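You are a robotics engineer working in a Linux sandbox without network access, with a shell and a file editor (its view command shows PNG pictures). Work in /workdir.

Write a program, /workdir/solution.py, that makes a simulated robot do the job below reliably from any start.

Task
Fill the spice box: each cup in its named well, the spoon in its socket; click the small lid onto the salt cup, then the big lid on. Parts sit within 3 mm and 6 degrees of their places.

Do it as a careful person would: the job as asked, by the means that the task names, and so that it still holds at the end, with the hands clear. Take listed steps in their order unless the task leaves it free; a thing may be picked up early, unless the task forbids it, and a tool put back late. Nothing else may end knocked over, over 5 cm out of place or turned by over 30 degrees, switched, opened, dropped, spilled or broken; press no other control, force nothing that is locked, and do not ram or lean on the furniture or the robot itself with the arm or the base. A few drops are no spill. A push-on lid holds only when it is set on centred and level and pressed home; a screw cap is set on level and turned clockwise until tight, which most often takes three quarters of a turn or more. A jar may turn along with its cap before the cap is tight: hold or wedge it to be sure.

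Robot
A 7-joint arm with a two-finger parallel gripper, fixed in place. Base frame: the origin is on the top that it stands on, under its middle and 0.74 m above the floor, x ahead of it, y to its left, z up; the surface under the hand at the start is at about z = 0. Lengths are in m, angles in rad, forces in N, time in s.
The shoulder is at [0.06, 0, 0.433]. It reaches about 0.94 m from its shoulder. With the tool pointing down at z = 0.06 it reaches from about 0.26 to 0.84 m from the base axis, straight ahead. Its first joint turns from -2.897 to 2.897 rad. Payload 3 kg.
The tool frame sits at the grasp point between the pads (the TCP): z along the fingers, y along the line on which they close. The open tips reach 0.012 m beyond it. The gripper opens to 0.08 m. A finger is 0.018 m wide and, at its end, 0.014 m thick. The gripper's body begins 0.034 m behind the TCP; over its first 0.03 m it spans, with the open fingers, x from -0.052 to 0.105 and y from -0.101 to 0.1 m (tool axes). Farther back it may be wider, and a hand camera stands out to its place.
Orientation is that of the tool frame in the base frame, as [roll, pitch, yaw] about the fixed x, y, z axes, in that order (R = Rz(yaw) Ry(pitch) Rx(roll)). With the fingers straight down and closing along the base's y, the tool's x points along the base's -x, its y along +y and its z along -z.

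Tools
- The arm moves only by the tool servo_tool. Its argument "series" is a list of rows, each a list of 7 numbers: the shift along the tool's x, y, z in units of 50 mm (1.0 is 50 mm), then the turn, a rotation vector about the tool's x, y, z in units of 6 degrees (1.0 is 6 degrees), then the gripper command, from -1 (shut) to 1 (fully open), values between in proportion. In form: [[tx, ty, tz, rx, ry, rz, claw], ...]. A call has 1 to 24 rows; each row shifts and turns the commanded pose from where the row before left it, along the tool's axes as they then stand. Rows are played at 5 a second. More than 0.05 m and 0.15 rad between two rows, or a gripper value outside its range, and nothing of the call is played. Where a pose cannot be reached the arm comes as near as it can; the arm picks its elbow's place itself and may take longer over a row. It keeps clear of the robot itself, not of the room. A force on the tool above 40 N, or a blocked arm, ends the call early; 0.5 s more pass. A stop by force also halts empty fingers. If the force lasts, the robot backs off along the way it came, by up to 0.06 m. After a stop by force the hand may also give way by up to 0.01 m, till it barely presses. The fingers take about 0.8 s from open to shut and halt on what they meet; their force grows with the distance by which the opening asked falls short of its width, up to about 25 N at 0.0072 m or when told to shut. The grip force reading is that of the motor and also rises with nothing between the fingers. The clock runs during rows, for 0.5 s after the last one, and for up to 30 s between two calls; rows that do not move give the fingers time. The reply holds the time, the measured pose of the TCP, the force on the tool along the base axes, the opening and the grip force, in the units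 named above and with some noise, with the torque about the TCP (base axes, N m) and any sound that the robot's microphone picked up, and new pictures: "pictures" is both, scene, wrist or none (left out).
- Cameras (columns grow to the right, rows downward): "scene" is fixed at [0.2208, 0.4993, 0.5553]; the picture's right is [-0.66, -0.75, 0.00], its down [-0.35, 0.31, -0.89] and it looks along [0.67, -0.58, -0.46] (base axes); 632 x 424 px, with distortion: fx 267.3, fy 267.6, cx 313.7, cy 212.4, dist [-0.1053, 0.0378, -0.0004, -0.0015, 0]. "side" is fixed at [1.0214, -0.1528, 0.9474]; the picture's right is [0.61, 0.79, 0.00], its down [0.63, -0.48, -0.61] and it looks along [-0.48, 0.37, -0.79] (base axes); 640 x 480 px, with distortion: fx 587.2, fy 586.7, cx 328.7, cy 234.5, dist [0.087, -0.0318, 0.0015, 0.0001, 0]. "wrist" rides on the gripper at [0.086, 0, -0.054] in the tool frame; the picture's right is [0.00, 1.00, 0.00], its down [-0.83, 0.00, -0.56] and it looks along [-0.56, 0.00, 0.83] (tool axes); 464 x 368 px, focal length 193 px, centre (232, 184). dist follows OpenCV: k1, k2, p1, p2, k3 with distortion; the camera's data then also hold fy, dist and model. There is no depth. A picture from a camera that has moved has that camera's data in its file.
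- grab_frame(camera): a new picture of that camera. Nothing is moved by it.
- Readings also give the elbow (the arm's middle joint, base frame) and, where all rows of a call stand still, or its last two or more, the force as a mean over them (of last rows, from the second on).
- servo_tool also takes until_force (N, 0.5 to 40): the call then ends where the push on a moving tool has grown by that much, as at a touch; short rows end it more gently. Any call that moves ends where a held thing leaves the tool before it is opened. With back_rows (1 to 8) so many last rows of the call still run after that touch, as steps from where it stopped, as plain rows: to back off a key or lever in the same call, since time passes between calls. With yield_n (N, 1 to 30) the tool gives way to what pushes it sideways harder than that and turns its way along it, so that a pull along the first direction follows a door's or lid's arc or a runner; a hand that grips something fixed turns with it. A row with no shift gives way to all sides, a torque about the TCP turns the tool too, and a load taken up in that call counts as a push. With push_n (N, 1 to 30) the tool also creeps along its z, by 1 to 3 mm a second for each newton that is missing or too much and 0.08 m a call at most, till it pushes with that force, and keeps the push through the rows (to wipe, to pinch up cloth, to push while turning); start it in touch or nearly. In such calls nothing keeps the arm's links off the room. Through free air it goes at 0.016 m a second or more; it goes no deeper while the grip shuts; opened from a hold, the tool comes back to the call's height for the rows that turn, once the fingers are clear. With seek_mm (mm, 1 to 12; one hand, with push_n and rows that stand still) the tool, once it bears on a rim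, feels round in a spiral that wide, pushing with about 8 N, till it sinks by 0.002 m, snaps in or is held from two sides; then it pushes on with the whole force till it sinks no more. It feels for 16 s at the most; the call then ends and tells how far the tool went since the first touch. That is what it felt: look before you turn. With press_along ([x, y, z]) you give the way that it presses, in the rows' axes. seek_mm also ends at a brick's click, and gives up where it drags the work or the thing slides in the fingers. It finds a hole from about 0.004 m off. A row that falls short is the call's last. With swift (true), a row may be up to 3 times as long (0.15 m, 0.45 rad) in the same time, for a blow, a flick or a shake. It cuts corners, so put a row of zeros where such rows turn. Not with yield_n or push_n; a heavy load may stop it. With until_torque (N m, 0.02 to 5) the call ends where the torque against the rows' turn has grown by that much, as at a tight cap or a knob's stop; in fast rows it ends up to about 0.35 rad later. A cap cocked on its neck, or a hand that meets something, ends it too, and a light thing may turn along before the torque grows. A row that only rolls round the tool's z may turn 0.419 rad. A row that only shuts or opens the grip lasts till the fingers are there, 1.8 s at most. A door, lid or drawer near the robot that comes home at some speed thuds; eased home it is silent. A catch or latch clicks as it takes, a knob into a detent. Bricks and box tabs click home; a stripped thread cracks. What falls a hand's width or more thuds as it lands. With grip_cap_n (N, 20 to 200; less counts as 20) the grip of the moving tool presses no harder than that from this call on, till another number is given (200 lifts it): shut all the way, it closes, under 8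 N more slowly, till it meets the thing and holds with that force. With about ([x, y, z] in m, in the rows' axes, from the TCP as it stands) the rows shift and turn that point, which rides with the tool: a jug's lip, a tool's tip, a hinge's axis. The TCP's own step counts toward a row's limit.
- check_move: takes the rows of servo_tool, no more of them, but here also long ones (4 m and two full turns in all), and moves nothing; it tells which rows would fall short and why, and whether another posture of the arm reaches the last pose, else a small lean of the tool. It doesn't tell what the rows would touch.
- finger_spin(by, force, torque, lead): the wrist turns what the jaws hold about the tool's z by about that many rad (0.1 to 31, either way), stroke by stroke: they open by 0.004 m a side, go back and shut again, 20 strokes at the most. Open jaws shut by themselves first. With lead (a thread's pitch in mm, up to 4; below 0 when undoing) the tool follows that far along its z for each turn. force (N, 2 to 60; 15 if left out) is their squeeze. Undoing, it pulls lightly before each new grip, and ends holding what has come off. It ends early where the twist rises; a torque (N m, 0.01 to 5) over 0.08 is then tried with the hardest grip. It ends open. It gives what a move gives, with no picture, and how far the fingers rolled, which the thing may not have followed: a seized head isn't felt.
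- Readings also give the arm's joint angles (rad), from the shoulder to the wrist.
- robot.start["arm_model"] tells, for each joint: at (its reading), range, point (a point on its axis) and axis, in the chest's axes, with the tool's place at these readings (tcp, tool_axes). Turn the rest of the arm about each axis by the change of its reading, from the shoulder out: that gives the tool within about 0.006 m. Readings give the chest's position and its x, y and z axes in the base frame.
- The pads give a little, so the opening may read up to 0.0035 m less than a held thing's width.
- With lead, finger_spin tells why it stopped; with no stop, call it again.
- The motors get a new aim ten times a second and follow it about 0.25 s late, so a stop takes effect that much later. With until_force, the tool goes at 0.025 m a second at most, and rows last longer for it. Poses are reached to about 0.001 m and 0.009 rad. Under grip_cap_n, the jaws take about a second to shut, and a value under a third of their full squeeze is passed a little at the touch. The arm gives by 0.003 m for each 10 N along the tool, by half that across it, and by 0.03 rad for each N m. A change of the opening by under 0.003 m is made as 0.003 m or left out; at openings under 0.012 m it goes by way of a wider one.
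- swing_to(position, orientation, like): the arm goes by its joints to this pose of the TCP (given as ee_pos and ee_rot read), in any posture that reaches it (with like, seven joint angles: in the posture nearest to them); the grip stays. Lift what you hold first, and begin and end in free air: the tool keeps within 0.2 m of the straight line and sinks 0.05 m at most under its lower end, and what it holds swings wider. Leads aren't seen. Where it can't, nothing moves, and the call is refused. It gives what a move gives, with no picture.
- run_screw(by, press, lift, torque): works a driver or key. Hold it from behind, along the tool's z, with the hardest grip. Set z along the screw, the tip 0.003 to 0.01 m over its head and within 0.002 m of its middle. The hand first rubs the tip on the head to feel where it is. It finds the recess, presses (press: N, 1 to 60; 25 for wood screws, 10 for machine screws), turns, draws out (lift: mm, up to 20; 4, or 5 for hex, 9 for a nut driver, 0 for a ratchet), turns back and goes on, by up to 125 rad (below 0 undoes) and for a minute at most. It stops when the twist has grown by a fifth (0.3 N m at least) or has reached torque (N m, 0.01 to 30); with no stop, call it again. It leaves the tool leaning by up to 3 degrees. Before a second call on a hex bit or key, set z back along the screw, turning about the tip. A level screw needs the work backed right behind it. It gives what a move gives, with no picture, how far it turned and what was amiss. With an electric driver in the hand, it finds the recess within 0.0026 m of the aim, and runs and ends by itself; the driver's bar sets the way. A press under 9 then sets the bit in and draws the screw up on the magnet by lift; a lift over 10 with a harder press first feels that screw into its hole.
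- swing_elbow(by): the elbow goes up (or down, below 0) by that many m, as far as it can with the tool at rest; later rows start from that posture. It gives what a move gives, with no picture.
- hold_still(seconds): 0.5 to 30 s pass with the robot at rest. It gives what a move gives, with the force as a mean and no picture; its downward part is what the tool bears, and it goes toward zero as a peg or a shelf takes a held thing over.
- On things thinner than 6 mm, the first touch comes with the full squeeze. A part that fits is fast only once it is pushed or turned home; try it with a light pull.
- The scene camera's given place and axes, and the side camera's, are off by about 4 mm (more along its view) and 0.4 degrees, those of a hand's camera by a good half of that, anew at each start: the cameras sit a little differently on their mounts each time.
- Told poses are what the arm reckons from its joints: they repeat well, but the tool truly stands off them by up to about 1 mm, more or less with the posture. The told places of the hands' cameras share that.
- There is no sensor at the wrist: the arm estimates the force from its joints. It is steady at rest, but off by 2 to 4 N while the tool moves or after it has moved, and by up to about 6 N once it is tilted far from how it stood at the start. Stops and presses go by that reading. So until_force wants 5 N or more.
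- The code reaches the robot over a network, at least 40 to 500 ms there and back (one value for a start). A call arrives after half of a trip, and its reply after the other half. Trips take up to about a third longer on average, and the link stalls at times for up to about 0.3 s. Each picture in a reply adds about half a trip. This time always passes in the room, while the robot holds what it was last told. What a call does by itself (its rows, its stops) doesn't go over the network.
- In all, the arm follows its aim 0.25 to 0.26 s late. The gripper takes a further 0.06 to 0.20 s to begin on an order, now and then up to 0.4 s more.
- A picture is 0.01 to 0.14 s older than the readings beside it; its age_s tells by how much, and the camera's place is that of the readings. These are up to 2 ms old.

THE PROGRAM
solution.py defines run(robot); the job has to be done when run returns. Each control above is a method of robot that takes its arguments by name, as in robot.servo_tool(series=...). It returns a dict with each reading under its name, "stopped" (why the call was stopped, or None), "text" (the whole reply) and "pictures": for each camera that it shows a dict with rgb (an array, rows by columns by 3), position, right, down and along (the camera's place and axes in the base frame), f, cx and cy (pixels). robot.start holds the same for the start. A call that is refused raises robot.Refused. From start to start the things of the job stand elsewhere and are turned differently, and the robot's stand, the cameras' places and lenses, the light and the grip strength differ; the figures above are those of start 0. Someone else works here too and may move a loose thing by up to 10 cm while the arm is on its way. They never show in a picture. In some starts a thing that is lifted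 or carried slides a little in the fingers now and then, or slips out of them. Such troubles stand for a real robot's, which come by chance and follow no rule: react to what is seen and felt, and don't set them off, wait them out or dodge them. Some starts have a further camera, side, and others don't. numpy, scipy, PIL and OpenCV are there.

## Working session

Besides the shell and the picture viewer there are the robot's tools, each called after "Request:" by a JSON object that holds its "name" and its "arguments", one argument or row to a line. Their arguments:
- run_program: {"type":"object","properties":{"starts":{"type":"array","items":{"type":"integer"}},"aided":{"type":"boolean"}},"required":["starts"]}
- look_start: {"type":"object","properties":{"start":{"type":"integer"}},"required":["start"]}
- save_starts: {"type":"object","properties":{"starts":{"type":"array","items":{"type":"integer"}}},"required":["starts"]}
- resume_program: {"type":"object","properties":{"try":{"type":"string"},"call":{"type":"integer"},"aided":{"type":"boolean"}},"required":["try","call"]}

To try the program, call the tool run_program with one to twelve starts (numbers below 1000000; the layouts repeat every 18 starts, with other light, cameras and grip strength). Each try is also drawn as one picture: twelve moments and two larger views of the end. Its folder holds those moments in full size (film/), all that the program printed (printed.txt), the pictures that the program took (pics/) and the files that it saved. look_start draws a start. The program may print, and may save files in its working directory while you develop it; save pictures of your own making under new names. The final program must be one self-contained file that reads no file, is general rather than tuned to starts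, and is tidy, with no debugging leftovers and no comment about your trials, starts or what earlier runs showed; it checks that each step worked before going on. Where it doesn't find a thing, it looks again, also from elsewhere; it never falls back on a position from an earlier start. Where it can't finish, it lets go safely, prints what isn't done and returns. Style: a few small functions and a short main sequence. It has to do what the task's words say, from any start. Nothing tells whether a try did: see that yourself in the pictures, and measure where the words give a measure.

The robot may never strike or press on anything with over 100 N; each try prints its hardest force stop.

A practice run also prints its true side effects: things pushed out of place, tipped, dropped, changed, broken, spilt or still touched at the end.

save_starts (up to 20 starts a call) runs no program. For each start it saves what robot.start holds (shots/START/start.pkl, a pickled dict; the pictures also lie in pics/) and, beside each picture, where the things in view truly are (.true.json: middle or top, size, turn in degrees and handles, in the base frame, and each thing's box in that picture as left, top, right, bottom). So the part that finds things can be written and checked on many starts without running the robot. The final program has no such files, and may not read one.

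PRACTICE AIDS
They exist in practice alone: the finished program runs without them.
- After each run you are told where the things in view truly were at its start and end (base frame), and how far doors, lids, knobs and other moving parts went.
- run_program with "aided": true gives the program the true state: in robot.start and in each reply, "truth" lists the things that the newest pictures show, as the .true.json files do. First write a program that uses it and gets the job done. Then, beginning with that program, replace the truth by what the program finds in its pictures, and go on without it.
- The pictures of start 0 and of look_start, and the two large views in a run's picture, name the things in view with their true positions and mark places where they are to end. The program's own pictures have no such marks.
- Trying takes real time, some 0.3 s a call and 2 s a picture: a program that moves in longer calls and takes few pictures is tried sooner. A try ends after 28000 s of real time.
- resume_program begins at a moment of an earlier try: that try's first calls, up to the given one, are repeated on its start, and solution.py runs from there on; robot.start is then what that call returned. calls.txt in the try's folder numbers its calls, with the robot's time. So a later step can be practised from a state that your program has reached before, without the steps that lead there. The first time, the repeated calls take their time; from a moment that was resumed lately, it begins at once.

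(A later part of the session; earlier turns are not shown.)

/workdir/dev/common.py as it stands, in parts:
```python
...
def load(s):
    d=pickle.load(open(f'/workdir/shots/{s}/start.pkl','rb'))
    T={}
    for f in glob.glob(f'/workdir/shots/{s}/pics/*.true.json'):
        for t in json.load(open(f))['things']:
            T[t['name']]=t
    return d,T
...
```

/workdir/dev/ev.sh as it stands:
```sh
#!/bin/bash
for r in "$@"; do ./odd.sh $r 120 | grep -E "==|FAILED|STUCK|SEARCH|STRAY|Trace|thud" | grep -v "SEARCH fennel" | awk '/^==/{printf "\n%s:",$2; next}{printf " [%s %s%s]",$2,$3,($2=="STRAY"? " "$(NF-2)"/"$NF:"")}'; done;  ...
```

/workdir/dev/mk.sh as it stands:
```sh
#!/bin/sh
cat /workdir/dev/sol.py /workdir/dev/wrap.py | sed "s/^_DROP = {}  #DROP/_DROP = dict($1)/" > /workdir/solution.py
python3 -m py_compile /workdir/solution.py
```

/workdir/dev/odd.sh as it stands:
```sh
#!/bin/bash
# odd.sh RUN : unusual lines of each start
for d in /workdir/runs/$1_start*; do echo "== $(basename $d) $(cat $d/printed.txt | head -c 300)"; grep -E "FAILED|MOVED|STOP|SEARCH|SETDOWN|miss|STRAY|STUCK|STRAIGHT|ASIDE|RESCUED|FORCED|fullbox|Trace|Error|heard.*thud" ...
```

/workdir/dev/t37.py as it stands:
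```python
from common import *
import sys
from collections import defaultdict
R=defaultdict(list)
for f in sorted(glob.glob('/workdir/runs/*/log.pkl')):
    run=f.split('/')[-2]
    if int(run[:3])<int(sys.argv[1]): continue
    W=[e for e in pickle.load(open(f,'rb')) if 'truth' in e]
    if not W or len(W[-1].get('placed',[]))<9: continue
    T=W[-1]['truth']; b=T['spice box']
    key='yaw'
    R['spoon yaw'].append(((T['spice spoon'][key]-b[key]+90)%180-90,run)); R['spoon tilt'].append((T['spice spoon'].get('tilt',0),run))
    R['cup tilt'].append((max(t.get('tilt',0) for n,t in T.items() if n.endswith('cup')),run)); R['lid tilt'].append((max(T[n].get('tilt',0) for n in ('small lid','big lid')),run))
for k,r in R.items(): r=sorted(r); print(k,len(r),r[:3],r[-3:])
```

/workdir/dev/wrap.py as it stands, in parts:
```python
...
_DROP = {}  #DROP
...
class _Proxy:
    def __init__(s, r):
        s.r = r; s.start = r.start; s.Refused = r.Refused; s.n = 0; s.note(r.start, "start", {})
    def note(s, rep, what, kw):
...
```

Request:
{"name": "run_program", "arguments": {
  "starts": [166,167,168,169,170,171,172,173,174,175,176,177],
  "aided": true
}}

```text
start 166: the program ran to its end; ended at 348 s after 193 calls; force stops 0; side effects: none; picture: runs/037_start166/film.png
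truly, at the start (base frame, m): spice box middle [0.244, 0.29, 0.027], turned 87.0 degrees; salt cup middle [0.359, -0.106, 0.026], turned 87.0 degrees; turmeric cup middle [0.273, 0.069, 0.026], turned 87.0 degrees; mustard cup middle [0.354, -0.191, 0.026], turned 87.0 degrees; lentils cup middle [0.268, -0.015, 0.026], turned 87.0 degrees; fennel cup middle [0.258, -0.185, 0.026], turned 87.0 degrees; chilli cup middle [0.263, -0.1, 0.026], turned 87.0 degrees; cumin cup middle [0.364, -0.021, 0.026], turned 87.0 degrees; spice spoon middle [0.324, 0.117, 0.032], turned 87.0 degrees; small lid middle [0.371, 0.064, 0.015], turned 87.0 degrees; big lid middle [0.301, 0.581, 0.024], turned 64.0 degrees
truly, at the end (base frame, m): spice box middle [0.243, 0.288, 0.027], turned 88.0 degrees; salt cup middle [0.243, 0.288, 0.028], turned 162.0 degrees; turmeric cup middle [0.245, 0.355, 0.028], turned 141.0 degrees; mustard cup middle [0.187, 0.324, 0.028], turned 132.0 degrees; lentils cup middle [0.184, 0.257, 0.028], turned 147.0 degrees; fennel cup middle [0.24, 0.221, 0.028], turned -178.0 degrees; chilli cup middle [0.299, 0.252, 0.028], turned 160.0 degrees; cumin cup middle [0.302, 0.32, 0.028], turned 142.0 degrees; spice spoon middle [0.158, 0.292, 0.034], turned 89.0 degrees; small lid middle [0.243, 0.288, 0.053], turned 131.0 degrees; big lid middle [0.243, 0.288, 0.068], turned 54.0 degrees; blue tray middle [0.316, -0.05, 0.014], turned 86.0 degrees

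start 167: the program ran to its end; ended at 363 s after 170 calls; force stops 0; side effects: none; picture: runs/037_start167/film.png
truly, at the start (base frame, m): spice box middle [0.254, 0.505, 0.027], turned 95.0 degrees; salt cup middle [0.363, 0.11, 0.026], turned 90.0 degrees; turmeric cup middle [0.267, 0.28, 0.026], turned 90.0 degrees; mustard cup middle [0.363, 0.025, 0.026], turned 90.0 degrees; lentils cup middle [0.267, 0.195, 0.026], turned 90.0 degrees; fennel cup middle [0.267, 0.025, 0.026], turned 90.0 degrees; chilli cup middle [0.267, 0.11, 0.026], turned 90.0 degrees; cumin cup middle [0.363, 0.195, 0.026], turned 90.0 degrees; spice spoon middle [0.315, 0.33, 0.032], turned 90.0 degrees; small lid middle [0.365, 0.28, 0.015], turned 90.0 degrees; big lid middle [0.285, 0.781, 0.024], turned 93.0 degrees; blue tray middle [0.315, 0.165, 0.014], turned 90.0 degrees
truly, at the end (base frame, m): spice box middle [0.254, 0.504, 0.027], turned 95.0 degrees; salt cup middle [0.254, 0.504, 0.028], turned 139.0 degrees; turmeric cup middle [0.248, 0.571, 0.028], turned 109.0 degrees; mustard cup middle [0.193, 0.533, 0.028], turned 160.0 degrees; lentils cup middle [0.198, 0.466, 0.028], turned 105.0 degrees; fennel cup middle [0.259, 0.437, 0.028], turned 175.0 degrees; chilli cup middle [0.315, 0.475, 0.028], turned 170.0 degrees; cumin cup middle [0.308, 0.542, 0.028], turned 140.0 degrees; spice spoon middle [0.168, 0.497, 0.034], turned 97.0 degrees; small lid middle [0.254, 0.504, 0.053], turned 114.0 degrees; big lid middle [0.254, 0.504, 0.068], turned -62.0 degrees; blue tray middle [0.316, 0.165, 0.014], turned 90.0 degrees

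start 168: the program ran to its end; ended at 504 s after 206 calls; force stops 0; side effects: none; picture: runs/037_start168/film.png
truly, at the start (base frame, m): spice box middle [0.548, 0.282, 0.027], turned 50.0 degrees; salt cup middle [0.334, -0.037, 0.026], turned 45.0 degrees; turmeric cup middle [0.387, 0.151, 0.026], turned 45.0 degrees; mustard cup middle [0.274, -0.098, 0.026], turned 45.0 degrees; lentils cup middle [0.327, 0.091, 0.026], turned 45.0 degrees; fennel cup middle [0.206, -0.03, 0.026], turned 45.0 degrees; chilli cup middle [0.267, 0.03, 0.026], turned 45.0 degrees; cumin cup middle [0.395, 0.023, 0.026], turned 45.0 degrees; spice spoon middle [0.456, 0.152, 0.032], turned 45.0 degrees; small lid middle [0.456, 0.081, 0.015], turned 45.0 degrees; big lid middle [0.782, 0.448, 0.024], turned 36.0 degrees; blue tray middle [0.339, 0.035, 0.014], turned 45.0 degrees
truly, at the end (base frame, m): spice box middle [0.547, 0.282, 0.027], turned 50.0 degrees; salt cup middle [0.546, 0.282, 0.028], turned 86.0 degrees; turmeric cup middle [0.59, 0.334, 0.028], turned 49.0 degrees; mustard cup middle [0.524, 0.344, 0.028], turned 50.0 degrees; lentils cup middle [0.48, 0.294, 0.028], turned 60.0 degrees; fennel cup middle [0.503, 0.23, 0.028], turned -75.0 degrees; chilli cup middle [0.57, 0.219, 0.028], turned 135.0 degrees; cumin cup middle [0.613, 0.27, 0.028], turned 70.0 degrees; spice spoon middle [0.481, 0.336, 0.034], turned 50.0 degrees; small lid middle [0.546, 0.282, 0.053], turned 66.0 degrees; big lid middle [0.547, 0.282, 0.068], turned -118.0 degrees; blue tray middle [0.34, 0.035, 0.014], turned 45.0 degrees

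start 169: the program ran to its end; ended at 799 s after 290 calls; force stops 0; side effects: none; picture: runs/037_start169/film.png
truly, at the start (base frame, m): spice box middle [0.505, -0.258, 0.027], turned -1.0 degrees; salt cup middle [0.093, -0.358, 0.026], turned -2.0 degrees; turmeric cup middle [0.267, -0.269, 0.026], turned -2.0 degrees; mustard cup middle [0.008, -0.355, 0.026], turned -2.0 degrees; lentils cup middle [0.182, -0.266, 0.026], turned -2.0 degrees; fennel cup middle [0.012, -0.259, 0.026], turned -2.0 degrees; chilli cup middle [0.097, -0.262, 0.026], turned -2.0 degrees; cumin cup middle [0.178, -0.362, 0.026], turned -2.0 degrees; spice spoon middle [0.315, -0.319, 0.032], turned -2.0 degrees; small lid middle [0.263, -0.367, 0.015], turned -2.0 degrees; big lid middle [0.77, -0.272, 0.024], turned -9.0 degrees
truly, at the end (base frame, m): spice box middle [0.505, -0.258, 0.027], turned -1.0 degrees; salt cup middle [0.504, -0.258, 0.028], turned 53.0 degrees; turmeric cup middle [0.572, -0.26, 0.028], turned 20.0 degrees; mustard cup middle [0.539, -0.201, 0.028], turned 73.0 degrees; lentils cup middle [0.473, -0.199, 0.028], turned 37.0 degrees; fennel cup middle [0.437, -0.257, 0.028], turned 40.0 degrees; chilli cup middle [0.471, -0.315, 0.028], turned 41.0 degrees; cumin cup middle [0.537, -0.316, 0.028], turned 37.0 degrees; spice spoon middle [0.507, -0.173, 0.034], turned 0.0 degrees; small lid middle [0.504, -0.258, 0.053], turned 28.0 degrees; big lid middle [0.505, -0.258, 0.068], turned -19.0 degrees; blue tray middle [0.15, -0.313, 0.014], turned -2.0 degrees

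start 170: the program ran to its end; ended at 626 s after 280 calls; force stops 0; side effects: none; picture: runs/037_start170/film.png
truly, at the start (base frame, m): spice box middle [0.563, 0.141, 0.027], turned 41.0 degrees; salt cup middle [0.334, -0.179, 0.026], turned 45.0 degrees; turmeric cup middle [0.387, 0.009, 0.026], turned 45.0 degrees; mustard cup middle [0.274, -0.239, 0.026], turned 45.0 degrees; lentils cup middle [0.327, -0.051, 0.026], turned 45.0 degrees; fennel cup middle [0.207, -0.171, 0.026], turned 45.0 degrees; chilli cup middle [0.267, -0.111, 0.026], turned 45.0 degrees; cumin cup middle [0.395, -0.119, 0.026], turned 45.0 degrees; spice spoon middle [0.456, 0.011, 0.032], turned 45.0 degrees; small lid middle [0.456, -0.06, 0.015], turned 45.0 degrees; big lid middle [0.73, 0.324, 0.024], turned 47.0 degrees; blue tray middle [0.339, -0.106, 0.014], turned 45.0 degrees
truly, at the end (base frame, m): spice box middle [0.56, 0.141, 0.027], turned 42.0 degrees; salt cup middle [0.56, 0.141, 0.028], turned 97.0 degrees; turmeric cup middle [0.611, 0.186, 0.028], turned 60.0 degrees; mustard cup middle [0.546, 0.206, 0.028], turned 120.0 degrees; lentils cup middle [0.496, 0.161, 0.028], turned 67.0 degrees; fennel cup middle [0.51, 0.096, 0.028], turned 92.0 degrees; chilli cup middle [0.574, 0.075, 0.028], turned 115.0 degrees; cumin cup middle [0.624, 0.121, 0.028], turned 85.0 degrees; spice spoon middle [0.503, 0.205, 0.034], turned 43.0 degrees; small lid middle [0.56, 0.141, 0.053], turned 70.0 degrees; big lid middle [0.56, 0.141, 0.068], turned 37.0 degrees; blue tray middle [0.34, -0.106, 0.014], turned 45.0 degrees

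start 171: the program ran to its end; ended at 388 s after 193 calls; force stops 0; side effects: none; picture: runs/037_start171/film.png
truly, at the start (base frame, m): spice box middle [0.541, 0.244, 0.027], turned 51.0 degrees; salt cup middle [0.312, -0.117, 0.026], turned 39.0 degrees; turmeric cup middle [0.385, 0.064, 0.026], turned 39.0 degrees; mustard cup middle [0.245, -0.17, 0.026], turned 39.0 degrees; lentils cup middle [0.318, 0.011, 0.026], turned 39.0 degrees; fennel cup middle [0.185, -0.095, 0.026], turned 39.0 degrees; chilli cup middle [0.252, -0.042, 0.026], turned 39.0 degrees; cumin cup middle [0.378, -0.064, 0.026], turned 39.0 degrees; spice spoon middle [0.454, 0.058, 0.032], turned 39.0 degrees; small lid middle [0.446, -0.013, 0.015], turned 39.0 degrees; big lid middle [0.728, 0.422, 0.024], turned 45.0 degrees
truly, at the end (base frame, m): spice box middle [0.542, 0.244, 0.027], turned 50.0 degrees; salt cup middle [0.542, 0.243, 0.028], turned 87.0 degrees; turmeric cup middle [0.585, 0.295, 0.028], turned 58.0 degrees; mustard cup middle [0.518, 0.306, 0.028], turned 118.0 degrees; lentils cup middle [0.476, 0.255, 0.028], turned 11.0 degrees; fennel cup middle [0.498, 0.192, 0.028], turned 67.0 degrees; chilli cup middle [0.564, 0.181, 0.028], turned 137.0 degrees; cumin cup middle [0.607, 0.232, 0.028], turned 48.0 degrees; spice spoon middle [0.476, 0.299, 0.034], turned 50.0 degrees; small lid middle [0.542, 0.243, 0.053], turned 68.0 degrees; big lid middle [0.542, 0.244, 0.068], turned 39.0 degrees; blue tray middle [0.325, -0.045, 0.014], turned 38.0 degrees

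start 172: the program ran to its end; ended at 720 s after 299 calls; force stops 0; side effects: none; picture: runs/037_start172/film.png
truly, at the start (base frame, m): spice box middle [0.557, 0.141, 0.027], turned 46.0 degrees; salt cup middle [0.334, -0.179, 0.026], turned 45.0 degrees; turmeric cup middle [0.387, 0.009, 0.026], turned 45.0 degrees; mustard cup middle [0.274, -0.239, 0.026], turned 45.0 degrees; lentils cup middle [0.327, -0.051, 0.026], turned 45.0 degrees; fennel cup middle [0.207, -0.171, 0.026], turned 45.0 degrees; chilli cup middle [0.267, -0.111, 0.026], turned 45.0 degrees; cumin cup middle [0.395, -0.119, 0.026], turned 45.0 degrees; spice spoon middle [0.456, 0.011, 0.032], turned 45.0 degrees; small lid middle [0.456, -0.06, 0.015], turned 45.0 degrees; big lid middle [0.795, 0.31, 0.024], turned 26.0 degrees; blue tray middle [0.339, -0.106, 0.014], turned 45.0 degrees
truly, at the end (base frame, m): spice box middle [0.557, 0.141, 0.027], turned 46.0 degrees; salt cup middle [0.557, 0.141, 0.028], turned 100.0 degrees; turmeric cup middle [0.603, 0.189, 0.028], turned 65.0 degrees; mustard cup middle [0.538, 0.205, 0.028], turned 134.0 degrees; lentils cup middle [0.491, 0.157, 0.028], turned 71.0 degrees; fennel cup middle [0.51, 0.092, 0.028], turned 96.0 degrees; chilli cup middle [0.575, 0.077, 0.028], turned 120.0 degrees; cumin cup middle [0.621, 0.124, 0.028], turned 40.0 degrees; spice spoon middle [0.494, 0.2, 0.034], turned 47.0 degrees; small lid middle [0.557, 0.141, 0.053], turned 71.0 degrees; big lid middle [0.557, 0.141, 0.068], turned 32.0 degrees; blue tray middle [0.339, -0.106, 0.014], turned 45.0 degrees

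start 173: the program ran to its end; ended at 691 s after 301 calls; force stops 0; side effects: none; picture: runs/037_start173/film.png
truly, at the start (base frame, m): spice box middle [0.523, 0.313, 0.027], turned 49.0 degrees; salt cup middle [0.334, -0.037, 0.026], turned 45.0 degrees; turmeric cup middle [0.387, 0.151, 0.026], turned 45.0 degrees; mustard cup middle [0.274, -0.098, 0.026], turned 45.0 degrees; lentils cup middle [0.327, 0.091, 0.026], turned 45.0 degrees; fennel cup middle [0.206, -0.03, 0.026], turned 45.0 degrees; chilli cup middle [0.267, 0.03, 0.026], turned 45.0 degrees; cumin cup middle [0.395, 0.023, 0.026], turned 45.0 degrees; spice spoon middle [0.456, 0.152, 0.032], turned 45.0 degrees; small lid middle [0.456, 0.081, 0.015], turned 45.0 degrees; big lid middle [0.734, 0.476, 0.024], turned 46.0 degrees; blue tray middle [0.339, 0.035, 0.014], turned 45.0 degrees
truly, at the end (base frame, m): spice box middle [0.523, 0.314, 0.027], turned 49.0 degrees; salt cup middle [0.523, 0.314, 0.028], turned 85.0 degrees; turmeric cup middle [0.568, 0.364, 0.028], turned 54.0 degrees; mustard cup middle [0.502, 0.377, 0.028], turned 47.0 degrees; lentils cup middle [0.457, 0.327, 0.028], turned 65.0 degrees; fennel cup middle [0.478, 0.264, 0.028], turned -86.0 degrees; chilli cup middle [0.544, 0.25, 0.028], turned 130.0 degrees; cumin cup middle [0.589, 0.301, 0.028], turned 70.0 degrees; spice spoon middle [0.458, 0.37, 0.034], turned 49.0 degrees; small lid middle [0.523, 0.314, 0.053], turned 70.0 degrees; big lid middle [0.523, 0.314, 0.068], turned -114.0 degrees; blue tray middle [0.339, 0.035, 0.014], turned 45.0 degrees

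start 174: the program ran to its end; ended at 371 s after 200 calls; force stops 0; side effects: none; picture: runs/037_start174/film.png
truly, at the start (base frame, m): spice box middle [0.316, 0.278, 0.027], turned -159.0 degrees; salt cup middle [0.724, 0.356, 0.026], turned 174.0 degrees; turmeric cup middle [0.545, 0.277, 0.026], turned 174.0 degrees; mustard cup middle [0.808, 0.347, 0.026], turned 174.0 degrees; lentils cup middle [0.629, 0.269, 0.026], turned 174.0 degrees; fennel cup middle [0.799, 0.252, 0.026], turned 174.0 degrees; chilli cup middle [0.714, 0.26, 0.026], turned 174.0 degrees; cumin cup middle [0.639, 0.364, 0.026], turned 174.0 degrees; spice spoon middle [0.5, 0.33, 0.032], turned 174.0 degrees; small lid middle [0.555, 0.375, 0.015], turned 174.0 degrees; big lid middle [0.023, 0.31, 0.024], turned 173.0 degrees; blue tray middle [0.664, 0.313, 0.014], turned 174.0 degrees
truly, at the end (base frame, m): spice box middle [0.316, 0.278, 0.027], turned -159.0 degrees; salt cup middle [0.315, 0.278, 0.028], turned -166.0 degrees; turmeric cup middle [0.253, 0.253, 0.028], turned -160.0 degrees; mustard cup middle [0.305, 0.212, 0.028], turned 54.0 degrees; lentils cup middle [0.368, 0.235, 0.028], turned -176.0 degrees; fennel cup middle [0.377, 0.302, 0.028], turned -161.0 degrees; chilli cup middle [0.325, 0.343, 0.028], turned 152.0 degrees; cumin cup middle [0.263, 0.32, 0.028], turned -160.0 degrees; spice spoon middle [0.347, 0.198, 0.034], turned -158.0 degrees; small lid middle [0.315, 0.278, 0.053], turned -176.0 degrees; big lid middle [0.316, 0.278, 0.068], turned -7.0 degrees; blue tray middle [0.664, 0.314, 0.014], turned 174.0 degrees

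start 175: the program ran to its end; ended at 545 s after 232 calls; force stops 0; side effects: none; picture: runs/037_start175/film.png
truly, at the start (base frame, m): spice box middle [0.334, 0.306, 0.027], turned -176.0 degrees; salt cup middle [0.72, 0.372, 0.026], turned -175.0 degrees; turmeric cup middle [0.559, 0.262, 0.026], turned -175.0 degrees; mustard cup middle [0.804, 0.38, 0.026], turned -175.0 degrees; lentils cup middle [0.644, 0.269, 0.026], turned -175.0 degrees; fennel cup middle [0.813, 0.285, 0.026], turned -175.0 degrees; chilli cup middle [0.728, 0.277, 0.026], turned -175.0 degrees; cumin cup middle [0.635, 0.365, 0.026], turned -175.0 degrees; spice spoon middle [0.505, 0.305, 0.032], turned -175.0 degrees; small lid middle [0.55, 0.359, 0.015], turned -175.0 degrees; big lid middle [0.06, 0.293, 0.024], turned 173.0 degrees
truly, at the end (base frame, m): spice box middle [0.334, 0.306, 0.027], turned -176.0 degrees; salt cup middle [0.333, 0.305, 0.028], turned -155.0 degrees; turmeric cup middle [0.266, 0.301, 0.028], turned -150.0 degrees; mustard cup middle [0.304, 0.246, 0.028], turned 47.0 degrees; lentils cup middle [0.371, 0.25, 0.028], turned -161.0 degrees; fennel cup middle [0.401, 0.31, 0.028], turned -168.0 degrees; chilli cup middle [0.363, 0.365, 0.028], turned -144.0 degrees; cumin cup middle [0.297, 0.362, 0.028], turned -150.0 degrees; spice spoon middle [0.339, 0.22, 0.034], turned -177.0 degrees; small lid middle [0.333, 0.305, 0.053], turned -164.0 degrees; big lid middle [0.334, 0.306, 0.068], turned -17.0 degrees; blue tray middle [0.669, 0.32, 0.014], turned -175.0 degrees

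start 176: the program ran to its end; ended at 390 s after 183 calls; force stops 0; side effects: none; picture: runs/037_start176/film.png
truly, at the start (base frame, m): spice box middle [0.558, -0.258, 0.027], turned -3.0 degrees; salt cup middle [0.183, -0.306, 0.026], turned -3.0 degrees; turmeric cup middle [0.358, -0.22, 0.026], turned -3.0 degrees; mustard cup middle [0.098, -0.301, 0.026], turned -3.0 degrees; lentils cup middle [0.273, -0.215, 0.026], turned -3.0 degrees; fennel cup middle [0.103, -0.206, 0.026], turned -3.0 degrees; chilli cup middle [0.188, -0.21, 0.026], turned -3.0 degrees; cumin cup middle [0.267, -0.311, 0.026], turned -3.0 degrees; spice spoon middle [0.405, -0.271, 0.032], turned -3.0 degrees; small lid middle [0.352, -0.318, 0.015], turned -3.0 degrees; big lid middle [0.852, -0.262, 0.024], turned 6.0 degrees
truly, at the end (base frame, m): spice box middle [0.557, -0.258, 0.027], turned -3.0 degrees; salt cup middle [0.557, -0.257, 0.028], turned 38.0 degrees; turmeric cup middle [0.624, -0.261, 0.028], turned 7.0 degrees; mustard cup middle [0.593, -0.201, 0.028], turned 57.0 degrees; lentils cup middle [0.526, -0.198, 0.028], turned 17.0 degrees; fennel cup middle [0.491, -0.255, 0.028], turned 43.0 degrees; chilli cup middle [0.52, -0.314, 0.028], turned 52.0 degrees; cumin cup middle [0.587, -0.317, 0.028], turned 22.0 degrees; spice spoon middle [0.562, -0.172, 0.034], turned -5.0 degrees; small lid middle [0.557, -0.257, 0.053], turned 17.0 degrees; big lid middle [0.557, -0.258, 0.068], turned -168.0 degrees; blue tray middle [0.24, -0.262, 0.014], turned -3.0 degrees

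start 177: the program ran to its end; ended at 792 s after 333 calls; force stops 0; side effects: none; picture: runs/037_start177/film.png
truly, at the start (base frame, m): spice box middle [0.26, 0.492, 0.027], turned 91.0 degrees; salt cup middle [0.363, 0.11, 0.026], turned 90.0 degrees; turmeric cup middle [0.267, 0.28, 0.026], turned 90.0 degrees; mustard cup middle [0.363, 0.025, 0.026], turned 90.0 degrees; lentils cup middle [0.267, 0.195, 0.026], turned 90.0 degrees; fennel cup middle [0.267, 0.025, 0.026], turned 90.0 degrees; chilli cup middle [0.267, 0.11, 0.026], turned 90.0 degrees; cumin cup middle [0.363, 0.195, 0.026], turned 90.0 degrees; spice spoon middle [0.315, 0.33, 0.032], turned 90.0 degrees; small lid middle [0.365, 0.28, 0.015], turned 90.0 degrees; big lid middle [0.288, 0.76, 0.024], turned 106.0 degrees; blue tray middle [0.315, 0.165, 0.014], turned 90.0 degrees
truly, at the end (base frame, m): spice box middle [0.259, 0.488, 0.027], turned 92.0 degrees; salt cup middle [0.259, 0.488, 0.028], turned 140.0 degrees; turmeric cup middle [0.256, 0.554, 0.028], turned 146.0 degrees; mustard cup middle [0.2, 0.519, 0.028], turned 159.0 degrees; lentils cup middle [0.203, 0.452, 0.028], turned 104.0 degrees; fennel cup middle [0.261, 0.42, 0.028], turned 175.0 degrees; chilli cup middle [0.319, 0.456, 0.028], turned 169.0 degrees; cumin cup middle [0.315, 0.523, 0.028], turned 119.0 degrees; spice spoon middle [0.174, 0.485, 0.034], turned 93.0 degrees; small lid middle [0.259, 0.488, 0.053], turned 72.0 degrees; big lid middle [0.259, 0.488, 0.068], turned 101.0 degrees; blue tray middle [0.316, 0.165, 0.014], turned 90.0 degrees
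```

```bash
cd /workdir; (cd dev; ./ev.sh 037; python t37.py 37); python - <<'EOF'
import json,glob
f=sorted(glob.glob('/workdir/shots/0/pics/*.true.json'))
print(f)
d=json.load(open(f[0]))
print(json.dumps(d)[:3500])
EOF
```

```text
037_start166: [pick FAILED]
037_start167:
037_start168:
037_start169: [STRAY turmeric 0/0] [STRAY lentils 1/0] [STRAY fennel 19/19] [pick FAILED] [STRAY fennel 19/19] [STRAY fennel 0/0]
037_start170: [seat FAILED] [STRAY salt 2/0] [STRAY mustard 0/0] [STRAY mustard 0/0]
037_start171: [pick FAILED]
037_start172: [pick FAILED] [STRAY cumin 0/0] [STRAY mustard 1/0] [STRAY mustard 1/0] [STRAY fennel 0/0]
037_start173: [STRAY mustard 1/0] [STRAY mustard 1/0] [seat FAILED] [STRAY big 0/0]
037_start174: [pick FAILED]
037_start175: [STRAY turmeric 1/0] [STRAY turmeric 1/0] [STRAY lentils 1/0] [in_place FAILED]
037_start176:
037_start177: [STRAY turmeric 1/0] [STRAY turmeric 0/0] [pick FAILED] [seat FAILED] [STRAY lentils 0/0] [STRAY small 13/12] [STRAY small 2/0]
spoon yaw 12 [(-2.0, '037_start176'), (-1.0, '037_start175'), (0.0, '037_start168')] [(1.0, '037_start174'), (1.0, '037_start177'), (2.0, '037_start167')]
spoon tilt 12 [(0, '037_start166'), (0, '037_start167'), (0, '037_start168')] [(0, '037_start175'), (0, '037_start176'), (0, '037_start177')]
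cup tilt 12 [(0, '037_start166'), (0, '037_start167'), (0, '037_start168')] [(0, '037_start175'), (0, '037_start176'), (0, '037_start177')]
lid tilt 12 [(0, '037_start166'), (0, '037_start167'), (0, '037_start168')] [(0, '037_start175'), (0, '037_start176'), (0, '037_start177')]
['/workdir/shots/0/pics/000_scene.true.json', '/workdir/shots/0/pics/000_side.true.json', '/workdir/shots/0/pics/000_wrist.true.json']
{"time_s": 0.0, "things": [{"name": "spice box", "centre": [0.553, 0.28, 0.027], "size": [0.208, 0.208, 0.054], "yaw": 46.0, "tilt": 0, "foot_top_z": [0.0, 0.054], "box": [241, 297, 336, 391]}, {"name": "salt cup", "centre": [0.37, -0.073, 0.026], "size": [0.054, 0.054, 0.044], "yaw": 45.0, "tilt": 0, "foot_top_z": [0.004, 0.048], "box": [427, 293, 453, 320]}, {"name": "turmeric cup", "centre": [0.422, 0.115, 0.026], "size": [0.054, 0.054, 0.044], "yaw": 45.0, "tilt": 0, "foot_top_z": [0.004, 0.048], "box": [368, 320, 394, 351]}, {"name": "mustard cup", "centre": [0.31, -0.133, 0.026], "size": [0.054, 0.054, 0.044], "yaw": 45.0, "tilt": 0, "foot_top_z": [0.004, 0.048], "box": [458, 294, 485, 322]}, {"name": "lentils cup", "centre": [0.362, 0.055, 0.026], "size": [0.054, 0.054, 0.044], "yaw": 45.0, "tilt": 0, "foot_top_z": [0.004, 0.048], "box": [403, 321, 431, 353]}, {"name": "fennel cup", "centre": [0.242, -0.065, 0.026], "size": [0.054, 0.054, 0.044], "yaw": 45.0, "tilt": 0, "foot_top_z": [0.004, 0.048], "box": [473, 322, 505, 356]}, {"name": "chilli cup", "centre": [0.302, -0.005, 0.026], "size": [0.054, 0.054, 0.044], "yaw": 45.0, "tilt": 0, "foot_top_z": [0.004, 0.048], "box": [438, 321, 469, 355]}, {"name": "cumin cup", "centre": [0.43, -0.013, 0.026], "size": [0.054, 0.054, 0.044], "yaw": 45.0, "tilt": 0, "foot_top_z": [0.004, 0.048], "box": [396, 292, 420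, 320]}, {"name": "spice spoon", "centre": [0.491, 0.117, 0.032], "size": [0.02, 0.006, 0.055], "yaw": 45.0, "tilt": 0, "foot_top_z": [0.004, 0.059], "box": [354, 308, 363, 320]}, {"name": "small lid", "centre": [0.491, 0.046, 0.015], "size": [0.06, 0.06, 0.022], "yaw": 45.0, "tilt": 0, "foot_top_z": [0.004, 0.026], "box": [363, 299, 386, 319]}, {"name": "big lid", "centre": [0.813, 0.408, 0.024], "size": [0.214, 0.214, 0.049], "yaw": 33.0, "tilt": 0, "foot_top_z": [0.0, 0.049], "box": [150, 274, 236, 343]}]}
```

View /workdir/start0/pics/000_side.png

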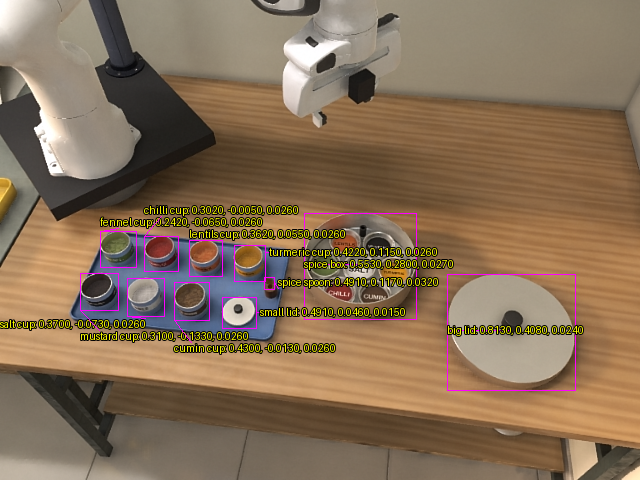

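```bash
cd /workdir; grep -n -B6 -A6 "in_place FAILED" runs/037_start175/dbg.txt | cut -c1-200; echo; grep -n -B3 -A12 "STRAY small" runs/037_start177/dbg.txt | cut -c1-200 | head -60; echo; for s in 166 167 168 169 170 171 172 173 174 175 176 177; do ls runs/037_start$s/pics | grep -c side; done | xargs
```

```text
69- 453.5 PART spoon [0.504  0.3051 0.028 ] err [-1.   0.1] yaw 178
70- 461.8   pick ok [0.504  0.3051 0.05  ] h-37 t+0 r0.539 off [ -1.    0.  -22.1] q [ 1.4  0.8 -0.7  2.1  1.   0.6 -0.1]
71- 465.3   box ok [0.333  0.3054] 3.61 err [-1.  -0.6] sup 0.75
72- 468.4     poke ok [0.5 0.1 0. ]
73- 470.3   seat ok [0.3385 0.22   0.067 ] h-35 t+0 r0.355
74- 472.5   box ok [0.3335 0.3054] 3.72 err [-0.5 -0.6] sup 0.89
75: 472.5   in_place FAILED sup 0.89 [0.339, 0.22, 0.034] 0
76- 477.2   box ok [0.3331 0.3056] 3.73 err [-0.9 -0.4] sup 0.97
77- 477.2   in_place ok sup 0.97 [0.339, 0.22, 0.034] 0
78- 481.1 PART small lid [0.5504 0.36   0.014 ] err [0.4 1. ] sup 0.96
79- 489.5   pick ok [0.5504 0.36   0.028 ] h+17 t+0 r0.608 off [ -0.5   0.  -13.3] q [ 1.2  0.9 -0.6  1.9  0.8  0.6 -0.8]
80- 493.1   box ok [0.3331 0.3055] 3.91 err [-0.9 -0.5] sup 0.78
81- 496.4   heard snap

100- 604.9   fullbox
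101- 624.0   stray 0.42 small lid [0.2702 0.4793 0.0563] err [ 0. -1. -1.] lean 10 true 12
102- 652.2   stray 0.42 small lid [0.2697 0.4794 0.0559] err [-0. -1. -1.] lean 13 true 12
103: 652.2   STRAY small lid [0.2701 0.4794 0.0565] err [ 0. -1. -1.] lean 13 true 12
104- 652.2   ASIDE [0.2715 0.4775 0.0712] h+59 t+0 r0.522 -> [0.3665 0.2786 0.033 ] h+18 t-10 r0.414
105- 666.4   pick ok [0.2715 0.4775 0.0712] h+59 t+0 r0.522 off [  2.7   0.  -15.2] q [ 0.9  0.6  0.2  2.3 -0.3  0.3 -0.8]
106- 675.1   SETDOWN [0.3665 0.2786 0.033 ] h+18 t-10 r0.414
107- 675.1   RESCUED small lid False
108- 694.5   stray 0.46 small lid [0.3686 0.2798 0.0141] err [ 1. -1.  0.] lean 1 true 0
109- 722.8   stray 0.47 small lid [0.3687 0.2798 0.014 ] err [ 1. -1. -0.] lean 2 true 0
110: 722.8   STRAY small lid [0.3688 0.2794 0.014 ] err [ 1. -2. -0.] lean 2 true 0
111- 722.8   RESCUED small lid False
112- 734.1 PART small lid [0.3688 0.2788 0.014 ] err [ 0.8 -2.2] sup 0.94
113- 742.5   pick ok [0.3688 0.2788 0.028 ] h+16 t+0 r0.416 off [ -1.9   0.  -13.3] q [ 0.9  0.5 -0.1  2.6  0.4  0.1 -0.6]
114- 746.2   box ok [0.2595 0.4878] 32.97 err [-0.5 -1.2] sup 0.73
115- 750.9   heard snap
116- 750.9     poke ok [ 0.3  1.1 -1.1]
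117- 753.9   seat ok [0.2594 0.4886 0.066 ] h+15 t+0 r0.528
118- 756.6   box ok [0.2601 0.4883] 32.89 err [ 0.1 -0.7] sup 0.88
119- 756.6   in_place ok sup 0.98 [0.259, 0.49, 0.053] 0
120- 759.6   resync [0.2826 0.7461 0.1914] h+0 t-0 r0.779 [ 1.4  1.1 -0.1  1.   0.1  1.1 -0.1]
121- 761.4   drawn r 0.795
122- 765.6   box ok [0.2601 0.4876] 32.96 err [ 0.1 -1.4] sup 0.85

4 4 6 4 4 6 4 6 4 4 4 4
```

```bash
cd /workdir; n=0; m=0; for d in shots/*; do if ls $d/pics | grep -q side; then n=$((n+1)); else m=$((m+1)); echo -n "$d "; fi; done; echo; echo shots with $n without $m; n=0; m=0; for d in runs/*; do if ls $d/pics 2>/dev/null | grep -q side; then n=$((n+1)); else m=$((m+1)); echo -n "$d "; fi; done; echo; echo runs with $n without $m
```

```text
shots with 98 without 0
runs/013_start16 runs/014_start16 runs/019_start24 runs/020_start29 runs/021_start24 runs/023_start35 runs/024_start24 
runs with 170 without 7
```

```bash
cd /workdir; python - <<'EOF'
s=open('dev/wrap.py').read()
if 'noside' not in s:
    s=s.replace('''s.r = r; s.start = r.start; s.Refused''','''s.r = r; s.start = dict(r.start, pictures={k: v for k, v in r.start["pictures"].items() if k != "side" or not _DROP.get("noside")}); s.Refused''')
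    open('dev/wrap.py','w').write(s)
EOF
dev/mk.sh "noside=1"; grep -n "noside" solution.py | cut -c1-160; python - <<'EOF'
import json,glob
# which layout does each start number have?
import collections
lay={}
for d in glob.glob('/workdir/shots/*'):
    n=int(d.split('/')[-1]); t=json.load(open(d+'/pics/000_side.true.json'))['things']
    t={x['name']:x for x in t}
    try: lay[n]=(tuple(t['chilli cup']['centre'][:2]),tuple(t['spice box']['centre'][:2]))
    except KeyError: pass
for n in sorted(lay)[:22]: print(n,lay[n])
EOF
```

```text
1095:_DROP = dict(noside=1)
1100:        s.r = r; s.start = dict(r.start, pictures={k: v for k, v in r.start["pictures"].items() if k != "side" or not _DROP.get("noside")}); s.Refused = r.
0 ((0.302, -0.005), (0.553, 0.28))
1 ((0.267, 0.11), (0.28, 0.496))
2 ((0.267, 0.03), (0.531, 0.302))
3 ((0.633, -0.252), (0.35, 0.04))
4 ((0.263, -0.1), (0.244, 0.29))
5 ((0.267, 0.11), (0.254, 0.505))
6 ((0.267, 0.03), (0.548, 0.282))
7 ((0.097, -0.262), (0.505, -0.258))
8 ((0.267, -0.111), (0.563, 0.141))
9 ((0.252, -0.042), (0.541, 0.244))
10 ((0.267, -0.111), (0.557, 0.141))
11 ((0.267, 0.03), (0.523, 0.313))
12 ((0.714, 0.26), (0.316, 0.278))
13 ((0.728, 0.277), (0.334, 0.306))
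14 ((0.188, -0.21), (0.558, -0.258))
15 ((0.267, 0.11), (0.26, 0.492))
16 ((0.254, -0.054), (0.544, 0.225))
17 ((-0.005, -0.231), (0.257, -0.519))
18 ((0.302, -0.005), (0.553, 0.28))
19 ((0.267, 0.11), (0.28, 0.496))
20 ((0.267, 0.03), (0.531, 0.302))
21 ((0.633, -0.252), (0.35, 0.039))
```

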